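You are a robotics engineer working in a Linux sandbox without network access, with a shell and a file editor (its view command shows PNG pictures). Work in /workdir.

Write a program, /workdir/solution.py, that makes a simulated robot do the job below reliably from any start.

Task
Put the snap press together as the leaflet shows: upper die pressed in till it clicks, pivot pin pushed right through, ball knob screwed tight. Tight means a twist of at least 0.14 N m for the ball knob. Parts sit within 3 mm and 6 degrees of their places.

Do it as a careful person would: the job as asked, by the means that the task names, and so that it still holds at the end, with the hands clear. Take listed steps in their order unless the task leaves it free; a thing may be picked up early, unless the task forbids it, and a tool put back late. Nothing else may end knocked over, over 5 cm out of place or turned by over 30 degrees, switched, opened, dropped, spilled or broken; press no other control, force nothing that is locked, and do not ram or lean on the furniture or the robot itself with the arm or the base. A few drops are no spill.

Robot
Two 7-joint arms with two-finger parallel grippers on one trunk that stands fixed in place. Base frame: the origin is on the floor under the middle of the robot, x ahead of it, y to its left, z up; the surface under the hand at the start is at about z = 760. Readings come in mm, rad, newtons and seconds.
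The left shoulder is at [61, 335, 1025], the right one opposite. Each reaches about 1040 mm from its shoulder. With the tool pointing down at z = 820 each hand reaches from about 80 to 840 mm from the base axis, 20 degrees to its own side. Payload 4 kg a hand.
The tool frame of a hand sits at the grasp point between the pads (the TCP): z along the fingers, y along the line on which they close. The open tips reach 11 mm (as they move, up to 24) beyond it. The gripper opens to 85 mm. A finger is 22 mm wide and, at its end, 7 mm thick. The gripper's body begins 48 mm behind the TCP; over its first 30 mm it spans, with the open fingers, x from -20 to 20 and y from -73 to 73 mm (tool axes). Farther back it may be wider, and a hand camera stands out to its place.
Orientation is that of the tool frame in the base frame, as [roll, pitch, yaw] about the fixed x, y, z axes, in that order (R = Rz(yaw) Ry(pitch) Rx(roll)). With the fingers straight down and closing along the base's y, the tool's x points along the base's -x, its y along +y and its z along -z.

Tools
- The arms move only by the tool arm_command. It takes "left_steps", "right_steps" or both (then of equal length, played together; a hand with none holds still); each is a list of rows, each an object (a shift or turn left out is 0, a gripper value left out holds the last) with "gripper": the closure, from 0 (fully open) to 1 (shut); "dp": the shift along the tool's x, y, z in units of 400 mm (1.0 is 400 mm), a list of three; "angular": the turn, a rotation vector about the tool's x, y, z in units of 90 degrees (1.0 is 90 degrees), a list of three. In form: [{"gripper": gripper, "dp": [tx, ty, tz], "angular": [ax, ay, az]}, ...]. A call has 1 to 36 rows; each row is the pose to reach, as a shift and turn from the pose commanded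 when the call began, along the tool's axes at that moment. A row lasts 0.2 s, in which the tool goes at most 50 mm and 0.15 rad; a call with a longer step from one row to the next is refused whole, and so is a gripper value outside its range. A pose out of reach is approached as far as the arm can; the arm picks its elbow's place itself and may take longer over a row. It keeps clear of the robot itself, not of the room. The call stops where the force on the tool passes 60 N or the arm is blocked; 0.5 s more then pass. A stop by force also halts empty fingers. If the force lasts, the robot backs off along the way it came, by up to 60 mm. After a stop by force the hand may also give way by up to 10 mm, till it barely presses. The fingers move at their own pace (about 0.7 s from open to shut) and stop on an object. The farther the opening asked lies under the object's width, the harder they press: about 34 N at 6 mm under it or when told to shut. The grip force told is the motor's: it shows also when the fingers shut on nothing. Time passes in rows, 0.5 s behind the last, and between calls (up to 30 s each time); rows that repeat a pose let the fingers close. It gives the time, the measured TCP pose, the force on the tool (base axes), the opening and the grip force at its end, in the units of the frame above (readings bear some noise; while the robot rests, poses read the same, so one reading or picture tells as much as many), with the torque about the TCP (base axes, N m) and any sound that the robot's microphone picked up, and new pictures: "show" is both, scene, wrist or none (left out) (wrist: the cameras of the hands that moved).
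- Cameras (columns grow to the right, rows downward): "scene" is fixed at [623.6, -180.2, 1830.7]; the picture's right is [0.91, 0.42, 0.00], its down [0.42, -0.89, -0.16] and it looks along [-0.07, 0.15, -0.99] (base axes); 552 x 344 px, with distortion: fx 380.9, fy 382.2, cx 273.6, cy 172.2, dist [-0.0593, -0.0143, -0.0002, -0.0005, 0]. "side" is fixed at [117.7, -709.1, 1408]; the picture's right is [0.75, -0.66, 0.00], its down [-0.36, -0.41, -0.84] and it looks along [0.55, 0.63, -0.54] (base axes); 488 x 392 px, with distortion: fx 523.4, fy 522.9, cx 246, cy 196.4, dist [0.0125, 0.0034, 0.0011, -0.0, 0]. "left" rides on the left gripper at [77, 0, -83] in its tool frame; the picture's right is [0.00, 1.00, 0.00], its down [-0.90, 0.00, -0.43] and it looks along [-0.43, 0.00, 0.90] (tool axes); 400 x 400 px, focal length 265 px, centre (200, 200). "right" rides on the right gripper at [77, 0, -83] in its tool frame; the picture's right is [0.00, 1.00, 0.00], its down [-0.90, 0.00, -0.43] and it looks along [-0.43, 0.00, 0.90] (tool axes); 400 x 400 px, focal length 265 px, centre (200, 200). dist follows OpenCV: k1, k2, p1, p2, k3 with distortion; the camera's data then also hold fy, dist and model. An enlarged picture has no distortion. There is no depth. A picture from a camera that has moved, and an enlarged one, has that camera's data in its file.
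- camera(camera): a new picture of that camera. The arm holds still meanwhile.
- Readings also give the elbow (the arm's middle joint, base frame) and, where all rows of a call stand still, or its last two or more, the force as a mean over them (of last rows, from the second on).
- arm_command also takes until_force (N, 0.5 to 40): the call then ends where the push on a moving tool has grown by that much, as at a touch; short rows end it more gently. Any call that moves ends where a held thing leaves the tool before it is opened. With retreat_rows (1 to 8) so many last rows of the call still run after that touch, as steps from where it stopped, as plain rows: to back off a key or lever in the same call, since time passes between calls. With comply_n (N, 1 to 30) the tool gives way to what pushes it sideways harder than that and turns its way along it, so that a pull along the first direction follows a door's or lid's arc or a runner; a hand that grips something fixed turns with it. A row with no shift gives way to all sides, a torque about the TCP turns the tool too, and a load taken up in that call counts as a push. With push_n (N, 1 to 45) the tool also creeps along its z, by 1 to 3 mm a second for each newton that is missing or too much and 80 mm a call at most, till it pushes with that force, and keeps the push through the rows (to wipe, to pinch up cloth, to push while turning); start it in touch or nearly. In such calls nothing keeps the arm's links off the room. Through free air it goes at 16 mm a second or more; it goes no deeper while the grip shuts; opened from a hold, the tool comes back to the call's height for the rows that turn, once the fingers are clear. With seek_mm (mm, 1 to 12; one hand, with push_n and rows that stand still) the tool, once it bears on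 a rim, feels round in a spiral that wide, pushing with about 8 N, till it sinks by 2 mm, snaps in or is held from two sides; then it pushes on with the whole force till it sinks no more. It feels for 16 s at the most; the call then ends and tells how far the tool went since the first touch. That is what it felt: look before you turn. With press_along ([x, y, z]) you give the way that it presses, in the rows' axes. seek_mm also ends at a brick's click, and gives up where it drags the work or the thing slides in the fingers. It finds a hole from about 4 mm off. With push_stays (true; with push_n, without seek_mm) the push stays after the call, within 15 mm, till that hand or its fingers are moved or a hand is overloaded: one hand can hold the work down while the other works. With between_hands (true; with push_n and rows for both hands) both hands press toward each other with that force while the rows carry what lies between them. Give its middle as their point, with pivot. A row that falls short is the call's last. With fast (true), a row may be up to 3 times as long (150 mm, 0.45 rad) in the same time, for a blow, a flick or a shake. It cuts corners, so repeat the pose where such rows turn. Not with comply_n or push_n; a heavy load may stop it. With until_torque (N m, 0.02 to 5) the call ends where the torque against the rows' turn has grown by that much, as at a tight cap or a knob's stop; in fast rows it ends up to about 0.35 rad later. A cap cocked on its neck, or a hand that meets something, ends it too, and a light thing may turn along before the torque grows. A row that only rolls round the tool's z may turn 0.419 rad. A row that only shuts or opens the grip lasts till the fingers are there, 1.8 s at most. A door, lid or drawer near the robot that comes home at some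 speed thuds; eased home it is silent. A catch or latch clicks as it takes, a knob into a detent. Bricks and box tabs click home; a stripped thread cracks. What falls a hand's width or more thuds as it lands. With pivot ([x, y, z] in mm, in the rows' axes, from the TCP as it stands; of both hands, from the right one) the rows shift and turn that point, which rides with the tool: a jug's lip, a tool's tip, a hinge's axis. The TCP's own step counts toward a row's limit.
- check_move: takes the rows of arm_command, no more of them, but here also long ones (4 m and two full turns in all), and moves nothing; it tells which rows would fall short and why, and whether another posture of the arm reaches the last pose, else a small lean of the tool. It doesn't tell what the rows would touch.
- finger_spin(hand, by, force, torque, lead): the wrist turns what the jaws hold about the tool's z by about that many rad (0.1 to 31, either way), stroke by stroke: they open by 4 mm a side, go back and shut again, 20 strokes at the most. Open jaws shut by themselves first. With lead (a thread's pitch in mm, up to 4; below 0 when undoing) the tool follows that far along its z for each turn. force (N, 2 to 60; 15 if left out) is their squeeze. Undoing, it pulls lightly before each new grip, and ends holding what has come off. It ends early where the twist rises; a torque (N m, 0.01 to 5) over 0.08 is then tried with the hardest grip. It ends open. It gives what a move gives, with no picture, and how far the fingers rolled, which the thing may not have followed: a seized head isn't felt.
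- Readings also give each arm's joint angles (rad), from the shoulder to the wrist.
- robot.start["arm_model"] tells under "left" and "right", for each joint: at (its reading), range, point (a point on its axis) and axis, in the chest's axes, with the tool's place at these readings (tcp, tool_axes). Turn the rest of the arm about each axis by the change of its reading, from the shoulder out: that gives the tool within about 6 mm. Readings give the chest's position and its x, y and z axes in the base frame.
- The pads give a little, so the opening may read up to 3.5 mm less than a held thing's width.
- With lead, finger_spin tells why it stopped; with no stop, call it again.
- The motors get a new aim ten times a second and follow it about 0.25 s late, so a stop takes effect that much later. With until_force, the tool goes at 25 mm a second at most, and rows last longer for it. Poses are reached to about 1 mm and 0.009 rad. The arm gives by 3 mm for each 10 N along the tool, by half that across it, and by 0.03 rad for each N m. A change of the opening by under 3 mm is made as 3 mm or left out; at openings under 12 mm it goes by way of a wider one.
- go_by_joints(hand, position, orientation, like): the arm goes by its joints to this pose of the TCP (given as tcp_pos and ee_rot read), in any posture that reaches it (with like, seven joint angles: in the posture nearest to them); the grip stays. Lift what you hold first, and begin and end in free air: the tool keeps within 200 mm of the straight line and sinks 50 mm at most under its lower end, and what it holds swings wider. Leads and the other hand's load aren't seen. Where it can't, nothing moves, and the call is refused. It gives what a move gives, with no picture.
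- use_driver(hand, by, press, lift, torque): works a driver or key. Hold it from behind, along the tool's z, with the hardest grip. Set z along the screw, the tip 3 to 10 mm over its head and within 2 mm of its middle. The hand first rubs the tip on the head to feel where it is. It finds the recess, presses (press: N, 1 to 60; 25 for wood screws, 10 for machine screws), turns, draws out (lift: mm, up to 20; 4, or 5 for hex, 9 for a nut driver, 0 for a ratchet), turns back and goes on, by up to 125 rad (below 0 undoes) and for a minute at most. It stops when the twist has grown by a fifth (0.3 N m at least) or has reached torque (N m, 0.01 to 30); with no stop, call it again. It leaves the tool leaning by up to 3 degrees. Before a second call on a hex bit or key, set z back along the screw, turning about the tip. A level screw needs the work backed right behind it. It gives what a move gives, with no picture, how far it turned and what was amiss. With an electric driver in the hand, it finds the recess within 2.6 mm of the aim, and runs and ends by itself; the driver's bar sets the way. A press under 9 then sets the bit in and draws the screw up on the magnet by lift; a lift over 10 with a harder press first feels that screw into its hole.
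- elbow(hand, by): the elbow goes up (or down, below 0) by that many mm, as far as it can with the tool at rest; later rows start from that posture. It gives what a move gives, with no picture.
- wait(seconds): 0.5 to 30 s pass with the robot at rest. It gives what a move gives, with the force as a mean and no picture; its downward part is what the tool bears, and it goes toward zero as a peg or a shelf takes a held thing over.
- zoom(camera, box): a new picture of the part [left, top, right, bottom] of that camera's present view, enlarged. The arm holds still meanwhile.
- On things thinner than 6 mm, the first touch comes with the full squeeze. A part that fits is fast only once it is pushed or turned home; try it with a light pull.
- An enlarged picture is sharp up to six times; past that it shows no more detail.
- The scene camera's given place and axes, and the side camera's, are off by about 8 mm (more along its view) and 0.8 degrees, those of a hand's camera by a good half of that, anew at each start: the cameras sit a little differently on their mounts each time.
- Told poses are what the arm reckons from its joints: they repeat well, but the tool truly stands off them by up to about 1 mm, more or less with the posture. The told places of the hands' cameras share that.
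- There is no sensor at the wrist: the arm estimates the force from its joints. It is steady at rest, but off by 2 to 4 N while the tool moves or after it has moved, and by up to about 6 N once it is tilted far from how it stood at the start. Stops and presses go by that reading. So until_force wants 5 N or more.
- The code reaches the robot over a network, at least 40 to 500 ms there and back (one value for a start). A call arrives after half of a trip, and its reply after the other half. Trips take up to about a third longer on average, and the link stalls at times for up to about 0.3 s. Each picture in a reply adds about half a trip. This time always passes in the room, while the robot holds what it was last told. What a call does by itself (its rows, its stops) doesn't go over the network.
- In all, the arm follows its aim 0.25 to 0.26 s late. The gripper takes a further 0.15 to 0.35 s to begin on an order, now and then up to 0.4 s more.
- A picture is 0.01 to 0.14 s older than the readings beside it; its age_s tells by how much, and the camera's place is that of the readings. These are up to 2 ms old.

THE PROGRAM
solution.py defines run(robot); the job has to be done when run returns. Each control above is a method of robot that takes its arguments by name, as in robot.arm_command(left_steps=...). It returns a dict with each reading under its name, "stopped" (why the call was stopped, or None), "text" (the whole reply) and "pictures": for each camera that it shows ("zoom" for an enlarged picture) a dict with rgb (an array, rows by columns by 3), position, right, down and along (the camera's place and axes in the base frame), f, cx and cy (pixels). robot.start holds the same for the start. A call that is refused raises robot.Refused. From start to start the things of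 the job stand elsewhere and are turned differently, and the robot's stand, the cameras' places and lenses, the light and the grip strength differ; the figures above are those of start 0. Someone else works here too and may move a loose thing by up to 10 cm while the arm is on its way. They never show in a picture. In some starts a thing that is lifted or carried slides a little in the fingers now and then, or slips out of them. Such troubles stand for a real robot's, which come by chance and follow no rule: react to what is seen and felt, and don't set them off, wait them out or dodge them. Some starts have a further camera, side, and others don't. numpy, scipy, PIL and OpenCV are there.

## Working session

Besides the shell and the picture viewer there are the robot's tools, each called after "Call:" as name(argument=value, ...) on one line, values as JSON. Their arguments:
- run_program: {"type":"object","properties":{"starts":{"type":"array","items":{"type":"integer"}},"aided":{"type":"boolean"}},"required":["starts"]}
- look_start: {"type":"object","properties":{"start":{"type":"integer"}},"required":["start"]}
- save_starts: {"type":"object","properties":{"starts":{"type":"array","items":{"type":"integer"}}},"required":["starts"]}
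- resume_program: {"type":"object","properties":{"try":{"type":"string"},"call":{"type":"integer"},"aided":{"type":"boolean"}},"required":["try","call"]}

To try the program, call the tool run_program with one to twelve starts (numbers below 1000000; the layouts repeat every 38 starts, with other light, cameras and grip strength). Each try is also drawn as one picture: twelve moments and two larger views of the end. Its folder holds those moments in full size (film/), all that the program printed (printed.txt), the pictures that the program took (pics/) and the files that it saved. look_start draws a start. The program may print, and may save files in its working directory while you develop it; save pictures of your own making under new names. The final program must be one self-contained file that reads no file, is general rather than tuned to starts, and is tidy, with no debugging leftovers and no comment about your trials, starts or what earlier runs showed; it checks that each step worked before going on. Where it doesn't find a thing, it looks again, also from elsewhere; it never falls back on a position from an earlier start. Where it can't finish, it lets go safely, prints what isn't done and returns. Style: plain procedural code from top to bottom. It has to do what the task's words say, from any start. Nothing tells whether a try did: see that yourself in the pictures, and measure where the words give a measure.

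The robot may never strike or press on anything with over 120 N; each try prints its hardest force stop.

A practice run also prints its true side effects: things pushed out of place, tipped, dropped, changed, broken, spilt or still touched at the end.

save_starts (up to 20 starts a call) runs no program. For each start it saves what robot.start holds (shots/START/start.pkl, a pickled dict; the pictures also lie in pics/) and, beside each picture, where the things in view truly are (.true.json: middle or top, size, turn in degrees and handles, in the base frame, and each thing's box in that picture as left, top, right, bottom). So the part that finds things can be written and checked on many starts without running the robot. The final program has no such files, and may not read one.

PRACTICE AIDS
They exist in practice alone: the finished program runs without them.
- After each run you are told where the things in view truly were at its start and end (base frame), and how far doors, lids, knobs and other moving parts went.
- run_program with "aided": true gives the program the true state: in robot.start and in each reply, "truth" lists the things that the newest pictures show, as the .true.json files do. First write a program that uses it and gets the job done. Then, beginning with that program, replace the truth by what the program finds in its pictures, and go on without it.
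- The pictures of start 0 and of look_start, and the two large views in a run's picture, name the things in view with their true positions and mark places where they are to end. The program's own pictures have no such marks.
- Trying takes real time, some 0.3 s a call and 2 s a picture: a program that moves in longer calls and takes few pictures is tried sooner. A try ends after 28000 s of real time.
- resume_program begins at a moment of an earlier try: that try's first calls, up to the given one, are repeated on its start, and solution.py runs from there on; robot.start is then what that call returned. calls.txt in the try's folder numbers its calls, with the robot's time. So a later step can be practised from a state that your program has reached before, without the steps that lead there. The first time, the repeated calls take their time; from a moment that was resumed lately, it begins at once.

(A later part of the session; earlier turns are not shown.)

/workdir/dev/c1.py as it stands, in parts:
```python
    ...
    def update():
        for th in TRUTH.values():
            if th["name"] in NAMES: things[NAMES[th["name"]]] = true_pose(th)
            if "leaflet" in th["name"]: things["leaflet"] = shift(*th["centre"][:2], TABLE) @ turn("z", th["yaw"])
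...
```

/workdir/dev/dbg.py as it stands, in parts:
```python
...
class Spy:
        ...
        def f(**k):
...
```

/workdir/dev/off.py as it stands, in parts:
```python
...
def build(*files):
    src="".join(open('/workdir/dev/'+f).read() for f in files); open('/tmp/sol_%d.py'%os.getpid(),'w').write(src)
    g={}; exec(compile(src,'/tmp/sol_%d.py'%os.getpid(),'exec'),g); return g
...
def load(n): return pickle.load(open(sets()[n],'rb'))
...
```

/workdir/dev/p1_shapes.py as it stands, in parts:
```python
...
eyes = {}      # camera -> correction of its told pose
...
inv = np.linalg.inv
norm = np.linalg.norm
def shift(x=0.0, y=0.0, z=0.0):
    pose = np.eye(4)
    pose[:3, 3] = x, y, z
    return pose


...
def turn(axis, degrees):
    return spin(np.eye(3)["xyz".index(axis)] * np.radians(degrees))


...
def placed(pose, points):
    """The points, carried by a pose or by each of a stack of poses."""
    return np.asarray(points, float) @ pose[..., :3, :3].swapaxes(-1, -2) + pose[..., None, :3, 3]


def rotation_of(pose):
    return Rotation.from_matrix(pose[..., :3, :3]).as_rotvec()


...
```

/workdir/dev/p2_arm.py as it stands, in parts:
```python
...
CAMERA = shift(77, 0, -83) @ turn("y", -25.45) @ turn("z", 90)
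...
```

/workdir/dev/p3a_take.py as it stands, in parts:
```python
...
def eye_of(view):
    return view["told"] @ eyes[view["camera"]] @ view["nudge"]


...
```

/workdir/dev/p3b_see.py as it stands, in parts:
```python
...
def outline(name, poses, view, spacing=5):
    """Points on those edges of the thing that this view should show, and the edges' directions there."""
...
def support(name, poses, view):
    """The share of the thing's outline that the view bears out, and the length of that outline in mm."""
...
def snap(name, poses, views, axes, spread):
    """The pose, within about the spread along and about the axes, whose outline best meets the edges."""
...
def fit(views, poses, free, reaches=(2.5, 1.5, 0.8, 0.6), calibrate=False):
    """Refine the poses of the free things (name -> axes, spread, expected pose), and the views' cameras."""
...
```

```bash
cd /workdir; cut -c1-210 runs/025_start38/printed.txt | head -75
```

```text
[15 31s] v01_survey lea[899 -38 892] fra[ 623 -153  872] kno[686  21 778] low[646  96 775] lev[ 463 -209  782] ram[705 103 812] spr[475  -9 776] pin[ 640 -318  778] upp[570  91 772]
[54 102s] calibrated [ 650.99 -191.33  759.98] 125.9 [0.85 0.88 0.9  0.87 0.62 0.72 0.62] truth [634.0, -166.0, 872.0] y126.0 t0
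[54 108s] v02_survey lea[909 -52 893] kno[689   6 804] low[657  82 775] lev[ 472 -222  782] ram[717  89 812] spr[483 -22 776] pin[ 650 -334  778] upp[581  77 772]
[54 108s] ===== lower die
[64 124s]  v03_r_lowerdie [656.2  87.9 775.5] z[0. 0. 1.] sup 0.97 truth [656.0, 89.0, 775.0] y101.0 t0
[64 125s]  plan right body slope 28 cost 0.8 18
[85 146s]  grip right lower die 32.4 -> 23.8 [0.2 1.7 0.8]
[118 211s]  v04_m_lowerdie moved [-4.3   0.7   0.58] [ 0.1 -1.   0.2] sup [1. 1. 1.] [0.94 0.94 0.97] frame moved [-1.3  0.1]
[140 240s]  v05_m_lowerdie moved [-0.73  1.1  -0.76] [-0.5 -0.1 -0. ] sup [1. 1.] [0.74 0.75] frame moved [ 1.2 -0.4]
[140 240s]  check lower die 0.98 d[-0.01  0.42 -0.88] tilt[ 0.5 -0.2] yaw -0.1 truth [652.0, -190.0, 801.0] y-161.0 t0
lower die 0.9751061405753728
[140 240s] ===== spring
[143 244s]  v06_r_spring None truth [462.0, -90.0, 776.0] y-117.0 t0
[157 273s]  v07_survey kno[689   6 804] lev[ 472 -222  782] ram[717  89 812] spr[465 -94 776] pin[ 651 -332  778] upp[581  78 772]
[165 293s]  v08_r_spring [461.8 -89.5 775.9] z[-0. -0.  1.] sup 0.95 truth [462.0, -90.0, 776.0] y-117.0 t0
[165 294s]  plan right top slope 89 cost 0.3 11
[183 313s]  grip right spring 39.6 -> 30.2 [ 0.9 -0.3  1.2]
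[214 403s]  v09_m_spring moved [-2.41  0.79  6.62] [-1.4 -2.9 -0.2] sup [0.9  0.74 0.8 ] [0.79 0.83 0.89] frame moved [ 0.7 -0.2]
[227 419s]  ease r went -0.1 short 1.88 F [-0.15 -0.37  4.5 ]
[235 428s]  v10_m_spring moved [0.61 0.63 0.79] [-0.1 -1.5 -0.3] sup [0.91 0.99] [0.84 0.91] frame moved [ 0.2 -0.4]
[235 428s]  check spring 1.10 d[-0.18 -0.82  0.72] tilt[1.1 1.2] yaw -0.3 truth [652.0, -189.0, 928.0] y-99.0 t0
spring 1.1002391674658798
[235 428s] ===== ram
[245 442s]  v11_r_ram [717.7  96.  812.4] z[ 0. -0.  1.] sup 0.94 truth [718.0, 97.0, 812.0] y-108.0 t180
[245 445s]  plan right head slope 60 cost 1.3 78
[265 467s]  grip right ram 42.8 -> 32.0 [0.6 0.5 1.1]
[291 522s]  v12_m_ram moved [-2.29 -0.62  0.47] [ 0.1  0.1 -0.4] sup [0.85 0.89 0.84] [0.27 0.81 0.94] frame moved [-0.6  0.6]
[304 540s]  ease r went 0.1 short 45.37 F [-0.89 -0.21  2.4 ]
[326 583s]  v13_m_ram moved [ 0.44 -0.47  0.07] [-0.6  0.  -0.7] sup [0.81 0.87 0.9 ] [0.27 0.91 0.83] frame moved [ 0.  -0.4]
[340 602s]  ease r went 0.0 short 45.00 F [-0.95 -0.28  2.5 ]
[362 642s]  v14_m_ram moved [-0.19 -1.02 -0.58] [-0.2  0.1 -0.7] sup [0.44 0.91 0.87] [0.18 0.85 0.94] frame moved [-0.9  0.1]
[381 672s]  v15_m_ram moved [-1.71  2.02 -1.9 ] [ 0.7 -1.3  0. ] sup [0.68 0.56] [0.22 0.9 ] frame moved [-0.8  0.3]
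[381 672s]  check ram 4.36 d[ 3.37 -1.34 -2.06] tilt[0.2 1.5] yaw 0.4 truth [652.0, -190.0, 910.0] y-54.0 t180
ram 4.355013659120963
[381 672s] ===== upper die
[390 683s]  v16_r_upperdie [578.5  82.8 772.5] z[-0. -0.  1.] sup 0.98 truth [579.0, 84.0, 772.0] y-133.0 t180
[390 683s]  plan left stem slope 89 cost 7.5 8
[402 695s]  grip left upper die 16.9 -> 7.6 [ 0.4  0.5 -0.5]
[415 717s]  v17_m_upperdie moved [0.8  0.19 0.68] [-1.1  0.5  0. ] sup [0.86 0.86] [0.9  0.87] frame moved [ 1.1 -0. ]
[427 731s]  grip right upper die 30.2 -> 22.0 [4.2 3.2 1. ]
[462 800s]  v18_m_upperdie moved [ 0.91  0.88 -3.22] [0.2 1.  0.1] sup [0.99 0.95 0.98] [0.7  0.88 0.57] frame moved [-0.2  0.3]
[473 824s]  press l 12 z 982.2 [np.float64(11.7), np.float64(0.0)]
[484 859s]  press l 13 z 982.3 [np.float64(12.6), np.float64(-5.7)]
[485 864s]  press r 8 z 854.8 [np.float64(12.9), np.float64(-7.3)]
[486 870s]  press l 19 z 982.1 [np.float64(18.7), np.float64(-6.7)]
[487 877s]  press r 14 z 855.1 [np.float64(18.8), np.float64(-14.5)]
[488 883s]  press l 25 z 982.1 [np.float64(25.1), np.float64(-14.7)]
[489 890s]  TEXT heard: snap
[489 890s]  press r 20 z 856.3 [np.float64(25.4), np.float64(-20.1)]
[490 895s]  press r 2 z 856.0 [np.float64(24.8), np.float64(-3.0)]
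[506 925s]  v19_m_upperdie moved [-0.12  1.16 -0.42] [-0.5  0.1  0.1] sup [1.   0.74] [0.8  0.85] frame moved [1.  0.1]
[506 925s]  check upper die 1.04 d[-0.05 -0.69 -0.57] tilt[ 0.4 -0.4] yaw 0.2 truth [652.0, -190.0, 860.0] y9.0 t180
upper die 1.0353713819267518
[506 925s] ===== lever
[514 943s]  v20_r_lever [ 466.8 -226.2  790.2] z[ 0.06 -0.01  1.  ] sup 0.70 truth [468.0, -221.0, 785.0] y-88.0 t0
[514 944s]  plan right -95 slope 69 cost 0.6 36
[529 967s]  grip right lever 20.5 -> 11.9 [-2.4 -0.1  2.3]
[561 1079s]  v21_m_lever moved [3.21 1.07 8.52] [-0.1 -0.7  0.4] sup [0.89 0.9  0.9 ] [0.75 0.87 0.76] frame moved [-0.4 -0.2]
[586 1114s]  v22_m_lever moved [ 0.25 -0.48 -3.41] [0.2 0.2 0.2] sup [0.88 0.91] [0.8  0.26] frame moved [0.7 0.4]
[586 1114s]  check lever 4.18 d[-1.18 -0.06 -3.08] tilt[-0.3 -0. ] yaw 0.2 truth [655.0, -192.0, 974.0] y127.0 t0
lever 4.17576396386863
[586 1114s] ===== pin
[591 1126s]  v23_r_pin [ 648.1 -333.5  775.6] z[-0.75  0.66 -0.  ] sup 0.89 truth [651.0, -334.0, 778.0] y-131.0 t90
[591 1126s]  plan left head slope 59 cost 2.1 8
[616 1156s]  grip left pin 26.6 -> 17.3 [ 0.5 -0.1 -0.6]
[640 1207s]  v24_m_pin moved [ 2.04 -0.11 -1.37] [-0.3 -2.7  0.2] sup [0.99 0.93 0.99] [0.51 0.79 0.86] frame moved [0.1 0.4]
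[666 1251s]  v25_m_pin moved [-0.87  0.37 -0.13] [ 0.  -0.6 -0.2] sup [0.98 0.94 0.96] [0.39 0.92 0.73] frame moved [-0.1  0.7]
[688 1292s]  v26_m_pin moved [0.22 0.38 0.01] [-0.4 -1.8  0.3] sup [0.98 0.93 0.94] [0.39 0.72 0.83] frame moved [0.8 0.5]
the pin didn't go in
[698 1308s] ===== pin
[712 1338s]  v27_m_pin moved [ 0.98  0.21 -1.37] [ 0.2 -1.8 -0.3] sup [0.96 0.98 0.88] [0.33 0.9  0.76] frame moved [-0.5 -1.4]
[729 1370s]  v28_m_pin moved [ 0.28 -0.03  1.33] [ 0.1  0.  -0.2] sup [0.96 0.82 0.8 ] [0.89 0.9  0.82] frame moved [-0.6 -0.4]
[751 1412s]  v29_m_pin moved [-0.07 -0.03  0.4 ] [-0.3  0.1  0.3] sup [0.96 0.84 0.86] [0.91 0.83 0.85] frame moved [-0.8  0.4]
the pin didn't go in
[761 1423s] ===== pin
```

View /workdir/runs/025_start38/film.png

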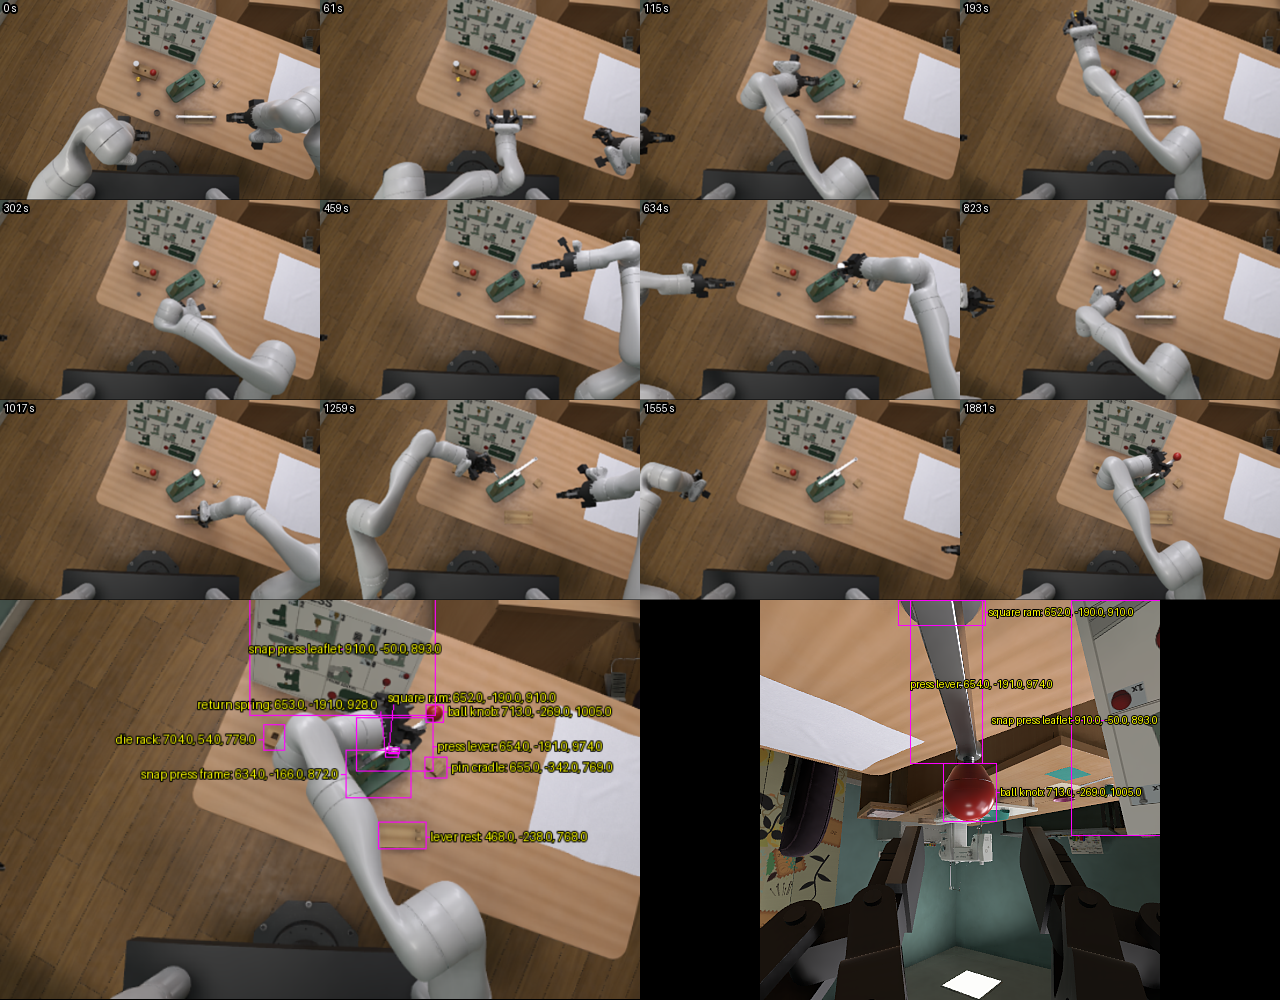

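```bash
cd /workdir/runs/025_start38 && python3 -c "
import cv2,numpy as np
ims=[cv2.imread(f) for f in ('v12_m_ram.jpg','v34_m_knob.jpg','v24_m_pin.jpg')]
cv2.imwrite('/workdir/pics/a.jpg',cv2.resize(np.vstack(ims),None,fx=.8,fy=.8,interpolation=cv2.INTER_AREA))"; cat ../../dev/x2.py; tail -5 calls.txt | cut -c1-200
```

```text
def run(robot):
    resume(robot); F = things["frame"]; hand = "right"
    for n in ("lower die", "spring"): things.pop(n, 0); fitted[n] = SEATS[n]
    things.pop("ram", 0)
    show_truth("ram")
    print((inv(F) @ tool(hand)))
    start = tool(hand); seat = raised(start, -85)
    held[hand] = ("ram", inv(seat) @ F @ SEATS["ram"])
    C = F @ shift(z=152)
    seat = F @ shift(-1.2, 0.7, 0) @ turn("z", -2) @ inv(F) @ seat
    for dx, dy in ((0, 0), (0.6, 0), (-0.6, 0), (0, -0.6), (0.6, -0.6), (-0.6, -0.6), (1.2, 0), (1.2, -0.6), (0, 0.6), (0.6, 0.6)):
        s2 = F @ shift(dx, dy, 0) @ inv(F) @ seat
        settle(hand, raised(s2, 52), step=3, within=0.2); print(dx, dy, rest(hand)); probe(hand, raised(s2, 43), 6); show_truth("ram")
        if tool(hand)[2, 3] < seat[2, 3] + 45: break
    else: return
    snap("side", F[:3, 3] + (0, 0, 160), 80)
    goal = raised(tool(hand), seat[2, 3] - 3 - tool(hand)[2, 3])
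    for _ in range(3):
        probe(hand, goal, 10); print(rest(hand))
        if tool(hand)[2, 3] < seat[2, 3] + 2: break
    show_truth("ram", "spring", "frame")
    set_jaws(hand, 46); held.pop(hand); fitted["ram"] = SEATS["ram"]
    settle(hand, raised(tool(hand), 60), within=3)
    snap("side", F[:3, 3] + (0, 0, 160), 80); show_truth("spring", "frame", "ram")
    set_jaws(hand, 0)
    top = F @ shift(z=197)
    path, q = best_path(hand, [[top @ slanted(az, 90, 20, 24), top @ slanted(az, 90, 4, 24)] for az in range(0, 360, 30)], [0], scene())
    travel(hand, path[0], q); settle(hand, path[1]); print(rest(hand))
    for f in (8, 8, 10, 10):
        probe(hand, raised(path[1], -24), f); print(rest(hand)); show_truth("ram", "spring")
    snap("side", F[:3, 3] + (0, 0, 160), 80)
    settle(hand, raised(path[0], 20)); show_truth("ram", "spring", "frame")
1053 1872.1 s zoom
1054 1875.6 s go_by_joints
1055 1878.9 s go_by_joints
1056 1880.3 s go_by_joints
1057 1880.5 s zoom
```

View /workdir/pics/a.jpg

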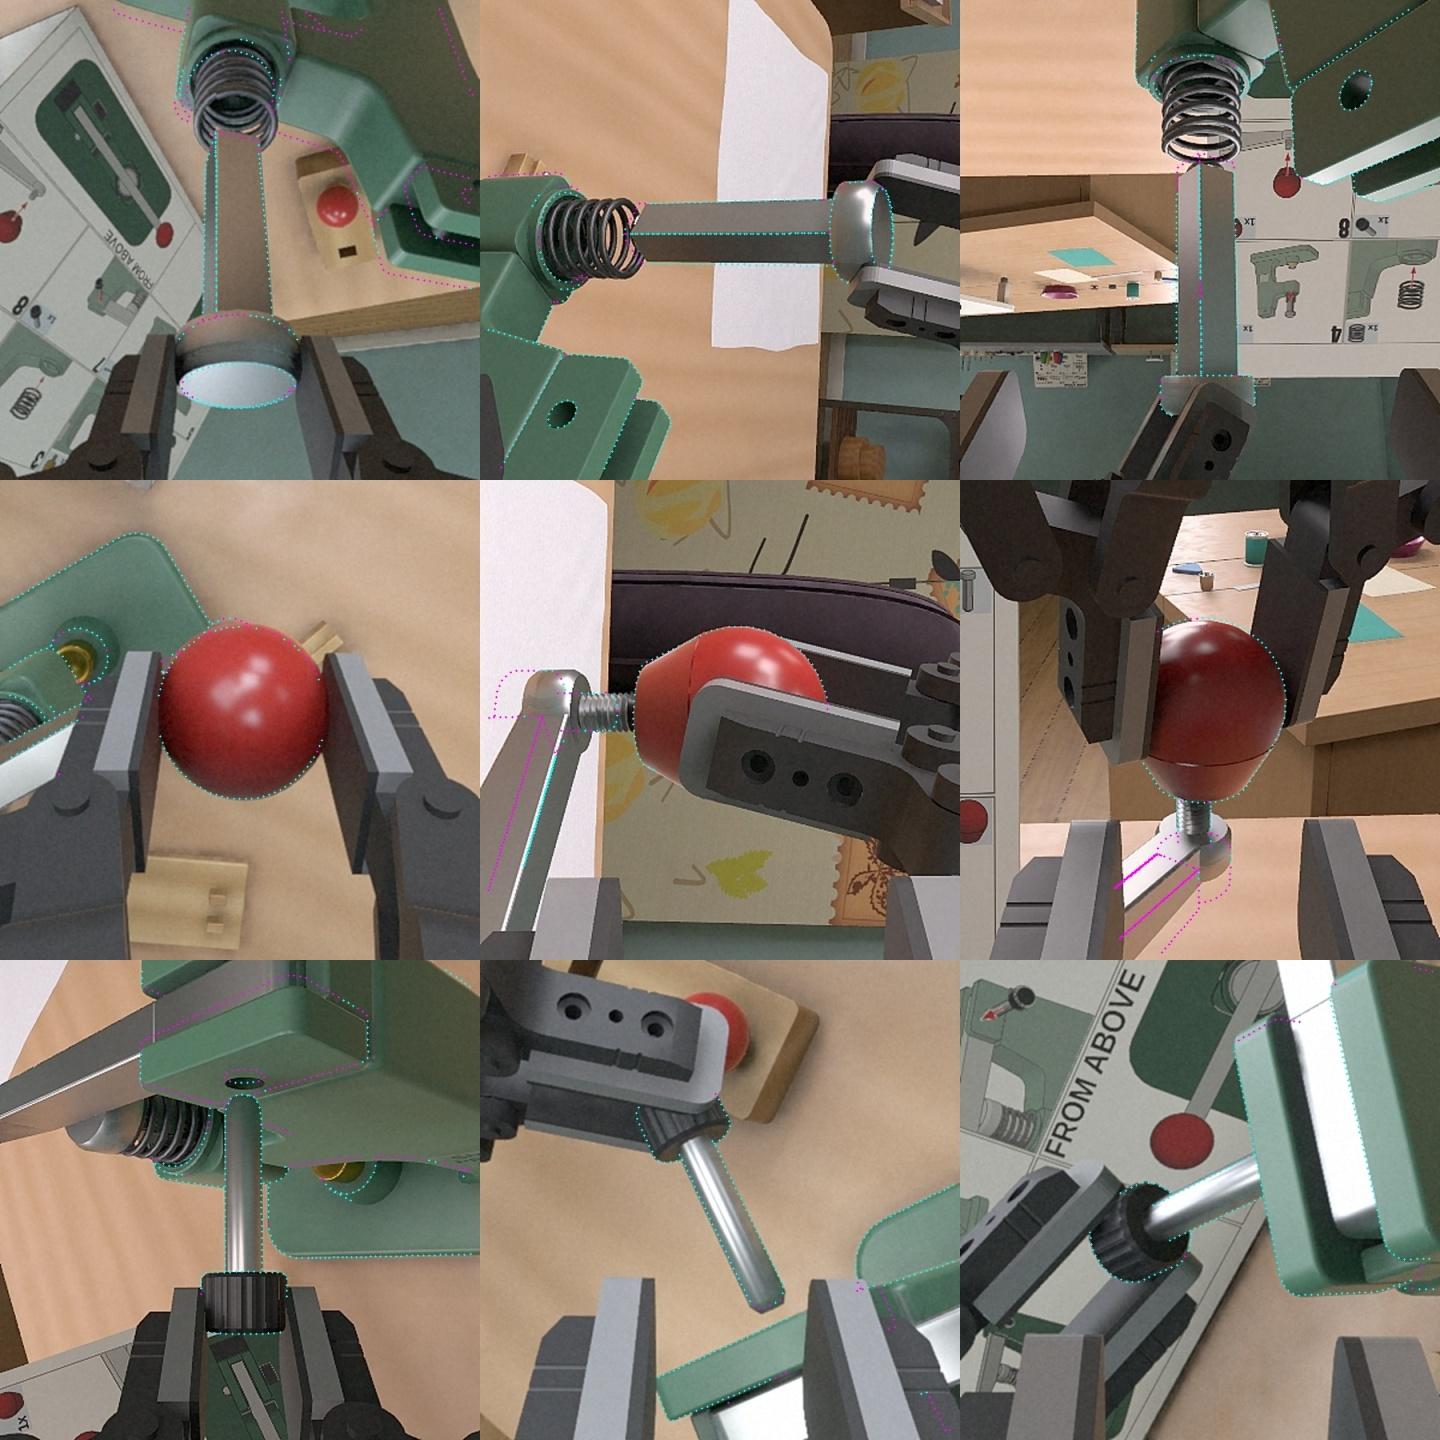

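```bash
cd /workdir && cat > dev/an.py <<'E'
import sys,glob,pickle,numpy as np
sys.path.insert(0,'/workdir/dev'); import off
g=off.build('p1_shapes.py','p2_arm.py','p3a_take.py','p3b_see.py','p3c_find.py','p4_plan.py'); globals().update({k:v for k,v in g.items() if not k.startswith('__')})
np.set_printoptions(precision=2,suppress=True,linewidth=200)
def ld(run,pat):
    return [(f.split('/')[-1][:-4],pickle.load(open(f,'rb'))) for f in sorted(glob.glob(f'/workdir/runs/{run}*/{pat}.pkl'))]
def amt(P): return np.r_[P[:3,3],np.degrees(rotation_of(P))]
def use(d):
    for k in ('eyes','things','fitted','held'): g[k].clear(); g[k].update(d[k])
E
cat > /tmp/t.py <<'E'
from an import *
L=ld('025','v*_m_*')[:22]
use(L[0][1]); print({k:amt(v) for k,v in eyes.items()})
F=shift(651.2,-190.9,760)@turn('z',125.85)
V=[]
for n,d in L:
    for i,v in enumerate(d['views']):
        v=dict(v); v['nudge']=np.eye(4); poses={**d['poses'],'frame':F}
        if support('frame',poses,v)[1]<150: continue
        P=F
        for part in (1,.4): P=snap('frame',{**poses,'frame':P},[v],eye_of(v),np.array([1.5,1.5,2,.4,.4,.4])*part)
        v['nudge']=inv(eye_of(v))@F@inv(P)@eye_of(v)
        g['NUDGE']=np.array([2,2,2,.5,.5,.5]); fit([v],poses,{},(1,.7,.5))
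        s=support('frame',poses,v)
        print(n,i,v['camera'],amt(v['nudge']),'sup %.2f len %d'%s,'tool',(v['told']@inv(CAMERA))[:3,3].round())
        if s[0]>0.7: V.append((v,poses))
pickle.dump(V,open('/tmp/V.pkl','wb'))
E
cd dev && cp /tmp/t.py /tmp/t_.py && PYTHONPATH=/workdir/dev python3 /tmp/t.py | sort -k3,3 -s | cut -c1-150
```

```text
Traceback (most recent call last):
  File "/tmp/t.py", line 1, in <module>
    from an import *
  File "/workdir/dev/an.py", line 3, in <module>
    g=off.build('p1_shapes.py','p2_arm.py','p3a_take.py','p3b_see.py','p3c_find.py','p4_plan.py'); globals().update({k:v for k,v in g.items() if not k.startswith('__')})
  File "/workdir/dev/off.py", line 4, in build
    g={}; exec(compile(src,'/tmp/sol_%d.py'%os.getpid(),'exec'),g); return g
          ~~~~^^^^^^^^^^^^^^^^^^^^^^^^^^^^^^^^^^^^^^^^^^^^^^^^^^^^
  File "/tmp/sol_3796.py", line 8, in <module>
    import cv2
ModuleNotFoundError: No module named 'cv2'
```

```bash
cd /workdir/dev && sed -i '1i import sys; sys.path.insert(0,"/workdir/dev")' /tmp/t.py && python3 /tmp/t.py | sort -k3,3 -s | cut -c1-150
```

```text
{'scene': array([ 4.25, -7.55,  1.36,  0.13,  0.52,  0.29]), 'right': array([-4.45,  4.62,  1.5 ,  0.11, -0.25, -0.24]), 'left': array([-2.53,  1.17, 
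v04_m_lowerdie 1 left [ 0. -0.  0.  0.  0. -0.] sup 0.39 len 289 tool [641. -50. 882.]
v04_m_lowerdie 2 left [-0.  0.  0.  0.  0.  0.] sup 0.48 len 219 tool [ 509. -192.  883.]
v09_m_spring 1 left [ 0. -0.  0.  0.  0.  0.] sup 0.52 len 184 tool [ 519. -142. 1001.]
v12_m_ram 1 left [-0.  0. -0.  0.  0.  0.] sup 0.58 len 335 tool [ 642.  -49. 1059.]
v12_m_ram 2 left [ 0. -0.  0.  0.  0.  0.] sup 0.46 len 315 tool [ 583. -166. 1045.]
v13_m_ram 1 left [ 0. -0.  0.  0.  0.  0.] sup 0.50 len 303 tool [ 511. -191. 1060.]
v13_m_ram 2 left [ 0.  0. -0.  0.  0.  0.] sup 0.49 len 309 tool [ 644.  -40. 1027.]
v14_m_ram 1 left [ 0.  0. -0.  0.  0.  0.] sup 0.57 len 281 tool [ 659. -110. 1030.]
v14_m_ram 2 left [ 0. -0. -0.  0.  0.  0.] sup 0.41 len 300 tool [ 511. -192. 1060.]
v21_m_lever 1 left [ 0. -0. -0.  0.  0.  0.] sup 0.79 len 326 tool [ 540. -210. 1037.]
v21_m_lever 2 left [-0. -0. -0.  0.  0.  0.] sup 0.35 len 293 tool [ 681.  -92. 1037.]
v24_m_pin 0 left [ 0.  0. -0.  0.  0.  0.] sup 0.64 len 585 tool [661. -65. 980.]
v25_m_pin 0 left [-0.  0. -0.  0.  0.  0.] sup 0.72 len 620 tool [662. -65. 978.]
v26_m_pin 0 left [-0. -0. -0.  0.  0.  0.] sup 0.74 len 616 tool [663. -66. 979.]
v27_m_pin 0 left [ 0. -0. -0.  0.  0.  0.] sup 0.50 len 226 tool [660. -63. 969.]
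v28_m_pin 0 left [ 0. -0. -0.  0.  0.  0.] sup 0.42 len 234 tool [662. -64. 969.]
v29_m_pin 0 left [ 0.  0. -0.  0.  0. -0.] sup 0.31 len 232 tool [664. -63. 970.]
v30_m_pin 0 left [ 0.  0.  0.  0. -0.  0.] sup 0.74 len 452 tool [664. -65. 974.]
v31_m_pin 0 left [-0.  0. -0.  0.  0.  0.] sup 0.65 len 442 tool [664. -65. 973.]
v32_m_pin 0 left [ 0.  0. -0.  0.  0. -0.] sup 0.82 len 401 tool [633. -41. 997.]
v05_m_lowerdie 0 right [ 0.  0. -0.  0.  0.  0.] sup 0.48 len 239 tool [ 642. -255.  850.]
v05_m_lowerdie 1 right [ 0.  0. -0.  0.  0. -0.] sup 0.23 len 225 tool [ 535. -160.  898.]
v09_m_spring 0 right [-0. -0.  0.  0.  0.  0.] sup 0.56 len 324 tool [ 651. -190.  960.]
v10_m_spring 0 right [ 0. -0. -0.  0.  0.  0.] sup 0.59 len 418 tool [ 653. -192. 1010.]
v10_m_spring 1 right [-0.  0. -0. -0.  0.  0.] sup 0.76 len 388 tool [ 654. -262.  980.]
v12_m_ram 0 right [ 0. -0. -0.  0.  0.  0.] sup 0.20 len 577 tool [ 647. -197. 1056.]
v13_m_ram 0 right [-0. -0. -0.  0.  0.  0.] sup 0.21 len 572 tool [ 645. -200. 1055.]
v14_m_ram 0 right [ 0. -0. -0.  0.  0.  0.] sup 0.25 len 550 tool [ 646. -199. 1056.]
v15_m_ram 0 right [ 0. -0. -0.  0.  0.  0.] sup 0.22 len 561 tool [ 627. -220. 1015.]
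v15_m_ram 1 right [-0.  0.  0.  0.  0.  0.] sup 0.77 len 599 tool [ 654. -262.  980.]
v17_m_upperdie 1 right [ 0. -0. -0.  0. -0.  0.] sup 0.48 len 223 tool [540. -15. 941.]
v19_m_upperdie 0 right [-0.  0.  0.  0.  0.  0.] sup 0.66 len 255 tool [ 659. -258.  871.]
v21_m_lever 0 right [0. 0. 0. 0. 0. 0.] sup 0.64 len 438 tool [ 653. -195. 1024.]
v22_m_lever 0 right [ 0. -0.  0. -0.  0.  0.] sup 0.63 len 746 tool [ 639. -173. 1050.]
v22_m_lever 1 right [ 0. -0. -0.  0.  0.  0.] sup 0.26 len 1032 tool [ 642. -326. 1100.]
v24_m_pin 1 right [ 0. -0.  0.  0.  0.  0.] sup 0.08 len 192 tool [ 614. -139. 1040.]
v24_m_pin 2 right [ 0.  0. -0.  0.  0.  0.] sup 0.26 len 156 tool [ 520. -101. 1066.]
v27_m_pin 2 right [-0.  0. -0.  0.  0.  0.] sup 0.82 len 246 tool [ 648. -145. 1039.]
v28_m_pin 2 right [-0. -0.  0.  0.  0.  0.] sup 0.78 len 253 tool [ 650. -144. 1039.]
v32_m_pin 1 right [-0. -0. -0.  0. -0.  0.] sup 0.77 len 340 tool [ 618. -170. 1039.]
```

```bash
cd /workdir/dev && sed -i "s/fit(\[v\],poses,{},(1,.7,.5))/fit([v],poses,{'frame':(F,np.full(6,1e-3),F)},(1,.7,.5))/" /tmp/t.py && python3 /tmp/t.py | sort -k3,3 -s | cut -c1-150 | sed 's/_m_/ /'
```

```text
{'scene': array([ 4.25, -7.55,  1.36,  0.13,  0.52,  0.29]), 'right': array([-4.45,  4.62,  1.5 ,  0.11, -0.25, -0.24]), 'left': array([-2.53,  1.17, 
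v04 lowerdie 1 left [ 0.86  0.74  0.19  0.1  -0.39  0.32] sup 0.92 len 288 tool [641. -50. 882.]
v04 lowerdie 2 left [ 0.28 -1.07 -0.94 -0.03  0.04  0.09] sup 0.97 len 219 tool [ 509. -192.  883.]
v09 spring 1 left [ 1.26  0.22 -3.    0.47 -0.27  0.67] sup 0.88 len 187 tool [ 519. -142. 1001.]
v12 ram 1 left [-0.28  1.03 -2.26  0.1  -0.23 -0.02] sup 0.93 len 340 tool [ 642.  -49. 1059.]
v12 ram 2 left [-0.51 -0.55 -2.81  0.27  0.17  0.07] sup 0.96 len 327 tool [ 583. -166. 1045.]
v13 ram 1 left [ 0.8  -0.67 -1.96  0.03  0.02 -0.03] sup 0.89 len 316 tool [ 511. -191. 1060.]
v13 ram 2 left [-0.94  1.51 -0.37  0.09  0.01  0.33] sup 0.93 len 312 tool [ 644.  -40. 1027.]
v14 ram 1 left [-0.83  0.91 -0.82 -0.12  0.    0.31] sup 0.96 len 285 tool [ 659. -110. 1030.]
v14 ram 2 left [ 0.86 -0.66 -1.95  0.06  0.05 -0.04] sup 0.93 len 318 tool [ 511. -192. 1060.]
v21 lever 1 left [-0.02  0.48 -0.21 -0.05  0.14  0.03] sup 0.86 len 317 tool [ 540. -210. 1037.]
v21 lever 2 left [-0.7   0.01  0.02  0.02 -0.24  0.03] sup 0.78 len 308 tool [ 681.  -92. 1037.]
v24 pin 0 left [-0.15 -1.29 -0.02 -0.18  0.15  0.11] sup 0.91 len 592 tool [661. -65. 980.]
v25 pin 0 left [-0.55 -1.55  0.56 -0.26  0.16  0.23] sup 0.91 len 615 tool [662. -65. 978.]
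v26 pin 0 left [-0.5  -1.5   0.91 -0.24  0.18  0.29] sup 0.88 len 622 tool [663. -66. 979.]
v27 pin 0 left [-0.72 -0.89 -0.87 -0.02  0.36  0.12] sup 0.94 len 228 tool [660. -63. 969.]
v28 pin 0 left [-0.57 -1.14 -0.3  -0.06  0.38  0.17] sup 0.89 len 232 tool [662. -64. 969.]
v29 pin 0 left [-0.4  -1.21 -0.32 -0.03  0.38  0.1 ] sup 0.92 len 239 tool [664. -63. 970.]
v30 pin 0 left [-0.55 -1.59  0.73 -0.28  0.29 -0.02] sup 0.92 len 459 tool [664. -65. 974.]
v31 pin 0 left [-0.5  -0.55 -0.57  0.04  0.26  0.37] sup 0.89 len 450 tool [664. -65. 973.]
v32 pin 0 left [-0.27 -0.39 -0.89 -0.05  0.22  0.1 ] sup 0.91 len 403 tool [633. -41. 997.]
v05 lowerdie 0 right [-1.02 -0.12  6.53 -0.02 -0.   -0.34] sup 0.88 len 233 tool [ 642. -255.  850.]
v05 lowerdie 1 right [-1.97 -2.24  4.49 -0.27  0.05 -0.03] sup 0.88 len 230 tool [ 535. -160.  898.]
v09 spring 0 right [-0.17  0.44  3.71 -0.17  0.16  0.21] sup 0.88 len 310 tool [ 651. -190.  960.]
v10 spring 0 right [-0.08  0.9   4.27 -0.1   0.25  0.04] sup 0.92 len 406 tool [ 653. -192. 1010.]
v10 spring 1 right [ 0.47  0.61  3.95  0.03  0.06 -0.4 ] sup 0.98 len 380 tool [ 654. -262.  980.]
v12 ram 0 right [-0.47 -0.07  3.18 -0.7  -0.51 -0.16] sup 0.80 len 491 tool [ 647. -197. 1056.]
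v13 ram 0 right [-0.54 -0.03  3.18 -0.7  -0.5  -0.16] sup 0.80 len 491 tool [ 645. -200. 1055.]
v14 ram 0 right [-0.6   0.27  2.56 -0.71 -0.52 -0.27] sup 0.74 len 472 tool [ 646. -199. 1056.]
v15 ram 0 right [-1.42  0.71  5.04 -0.4  -0.16 -0.34] sup 0.76 len 515 tool [ 627. -220. 1015.]
v15 ram 1 right [ 0.47  0.52  3.05 -0.05  0.02 -0.33] sup 0.91 len 579 tool [ 654. -262.  980.]
v17 upperdie 1 right [ 0.74 -0.71  2.14 -0.03 -0.12  0.32] sup 0.83 len 225 tool [540. -15. 941.]
v19 upperdie 0 right [-0.81 -0.07  6.4  -0.3   0.28 -0.21] sup 0.92 len 250 tool [ 659. -258.  871.]
v21 lever 0 right [-1.01 -0.36  0.61  0.08 -0.03  0.14] sup 0.76 len 469 tool [ 653. -195. 1024.]
v22 lever 0 right [-0.88 -0.6   0.39  0.08 -0.29 -0.05] sup 0.76 len 739 tool [ 639. -173. 1050.]
v22 lever 1 right [-0.   -0.37  2.55 -0.51 -0.4  -0.17] sup 0.83 len 1019 tool [ 642. -326. 1100.]
v24 pin 1 right [-0.77 -0.89  1.89 -0.04 -0.21 -0.02] sup 0.86 len 181 tool [ 614. -139. 1040.]
v24 pin 2 right [-1.1  -0.56  3.78  0.15 -0.13 -0.  ] sup 0.85 len 145 tool [ 520. -101. 1066.]
v27 pin 2 right [ 0.76 -0.54  1.34 -0.07 -0.04 -0.14] sup 0.74 len 250 tool [ 648. -145. 1039.]
v28 pin 2 right [ 0.53 -0.54  1.33 -0.1   0.   -0.16] sup 0.81 len 247 tool [ 650. -144. 1039.]
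v32 pin 1 right [ 0.53 -0.24  1.72 -0.13 -0.01 -0.29] sup 0.81 len 333 tool [ 618. -170. 1039.]
```

```bash
cd /workdir/dev && cat > /tmp/t2.py <<'E'
import sys; sys.path.insert(0,"/workdir/dev")
from an import *
L=ld('025','v04*'); use(L[0][1]); V=pickle.load(open('/tmp/V.pkl','rb'))
F=shift(651.2,-190.9,760)@turn('z',125.85); print({k:amt(v) for k,v in eyes.items()})
g['NUDGE']=np.array([.6,.6,.6,.1,.1,.1])
E0=dict(eyes)
for cam in ('left','right'):
  for k in (0.98,0.99,1,1.01,1.02):
    eyes.update(E0); vs=[]
    for v,p in V:
        if v['camera']==cam:
            v=dict(v); d=norm(placed(inv(eye_of(v)),outline('frame',p,v)[0]).mean(0)); m=placed(inv(eye_of(v)),outline('frame',p,v)[0]).mean(0)
            # keep the picture the same: scale f about the axis, move back
            v['f']*=k; v['nudge']=v['nudge']@shift(z=-(k-1)*m[2]); vs.append(v)
    P=fit(vs,{'frame':F},{'frame':(F,np.array([3,3,.1,.03,.03,1]),F)},(1,.8,.6,.5),calibrate=True)['frame']
    N=np.array([amt(v['nudge']) for v in vs])
    print(cam,k,amt(eyes[cam]),'F',amt(inv(F)@P)[[0,1,5]],'rms',N.std(0),'sup %.3f'%np.mean([support('frame',{'frame':P},v)[0] for v in vs]))
    if k==1: print(N[:,[0,1,2,3,4]].T.round(1))
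E
python3 /tmp/t2.py; python3 -c "
import json;print(open('/workdir/runs/025_start38/pics/'+sorted(__import__('os').listdir('/workdir/runs/025_start38/pics'))[0]).read()[:10] if 0 else sorted(__import__('os').listdir('/workdir/runs/025_start38/pics'))[:12])"
```

```text
{'scene': array([ 4.25, -7.55,  1.36,  0.13,  0.52,  0.29]), 'right': array([-4.45,  4.62,  1.5 ,  0.11, -0.25, -0.24]), 'left': array([-2.53,  1.17,  0.98, -0.09,  0.25,  0.31]), 'side': array([0., 0., 0., 0., 0., 0.])}
left 0.98 [-3.1   0.18  3.86 -0.2   0.29  0.45] F [-1.26  0.    0.08] rms [0.28 0.27 0.2  0.03 0.03 0.01] sup 0.818
left 0.99 [-3.28  0.31  2.14 -0.17  0.35  0.47] F [-1.24 -0.04  0.13] rms [0.29 0.28 0.21 0.03 0.03 0.01] sup 0.810
left 1 [-3.32  0.45  0.25 -0.15  0.37  0.49] F [-1.21 -0.16  0.23] rms [0.28 0.29 0.24 0.04 0.03 0.01] sup 0.809
[[-0.3 -0.1  0.  -0.1 -0.2  0.1 -0.2 -0.1  0.1 -0.  -0.2 -0.2 -0.3 -0.2  0.4  0.6  0.8 -0.   0.  -0. ]
 [-0.2 -0.2 -0.7  0.4 -0.4 -0.2  0.4  0.4 -0.3 -0.1 -0.1 -0.1  0.1  0.2  0.  -0.  -0.1  0.3  0.2  0.3]
 [-0.4 -0.1 -0.3 -0.2 -0.5 -0.1 -0.1 -0.1 -0.2  0.  -0.1  0.2  0.1  0.3  0.1  0.3  0.3  0.2  0.4  0.2]
 [ 0.   0.   0.1 -0.   0.   0.  -0.  -0.   0.   0.   0.  -0.  -0.  -0.   0.  -0.   0.  -0.  -0.  -0. ]
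 [-0.1 -0.  -0.  -0.  -0.   0.  -0.  -0.   0.   0.  -0.  -0.  -0.  -0.   0.1  0.1  0.1  0.   0.   0. ]]
left 1.01 [-3.22  0.65 -1.59 -0.12  0.35  0.54] F [-1.16 -0.3   0.29] rms [0.28 0.31 0.25 0.04 0.04 0.01] sup 0.797
left 1.02 [-3.    1.08 -3.5  -0.01  0.29  0.52] F [-1.15 -0.29  0.25] rms [0.28 0.31 0.25 0.04 0.04 0.01] sup 0.787
right 0.98 [-5.6   4.64 11.34 -0.12 -0.16 -0.56] F [0.95 0.77 0.06] rms [0.36 0.44 0.23 0.05 0.04 0.02] sup 0.737
right 0.99 [-5.72  4.69  9.47 -0.12 -0.12 -0.61] F [0.9  0.87 0.05] rms [0.36 0.44 0.25 0.06 0.04 0.02] sup 0.762
right 1 [-5.77  4.72  7.52 -0.1  -0.1  -0.58] F [0.9  0.84 0.07] rms [0.36 0.42 0.28 0.06 0.04 0.02] sup 0.762
[[-1.  -0.1  0.1  0.3  0.9  0.  -0.   0.1 -0.2  0.6 -0.4 -0.2 -0.  -0.  -0.1 -0.1  0.3 -0.2 -0.1 -0.1]
 [-0.6 -1.1  0.2  0.1  0.4  0.4  0.5  0.5  0.3  0.4 -0.3 -0.2 -0.1  0.1  0.4  0.  -0.8 -0.1  0.1 -0.1]
 [ 0.8 -0.2 -0.3 -0.3 -0.1  0.1  0.1 -0.1  0.  -0.1 -0.2  0.7 -0.  -0.1  0.1  0.1 -0.1 -0.1 -0.2 -0.3]
 [ 0.1  0.1 -0.  -0.   0.  -0.1 -0.1 -0.1 -0.1 -0.   0.1 -0.   0.  -0.  -0.1  0.   0.1  0.   0.   0. ]
 [-0.1 -0.1  0.1  0.1  0.  -0.  -0.  -0.  -0.   0.1 -0.  -0.  -0.  -0.  -0.  -0.   0.   0.   0.   0. ]]
right 1.01 [-5.97  4.9   5.55 -0.04 -0.05 -0.5 ] F [0.97 0.85 0.  ] rms [0.35 0.4  0.31 0.05 0.04 0.02] sup 0.758
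right 1.02 [-6.47  5.15  3.6   0.03  0.08 -0.44] F [ 1.07  0.87 -0.07] rms [0.35 0.38 0.31 0.05 0.04 0.02] sup 0.754
['000_left.json', '000_left.png', '000_right.json', '000_right.png', '000_scene.json', '000_scene.png', '000_side.json', '000_side.png', '008_scene.json', '008_scene.png', '009_zoom.json', '009_zoom.png']
```

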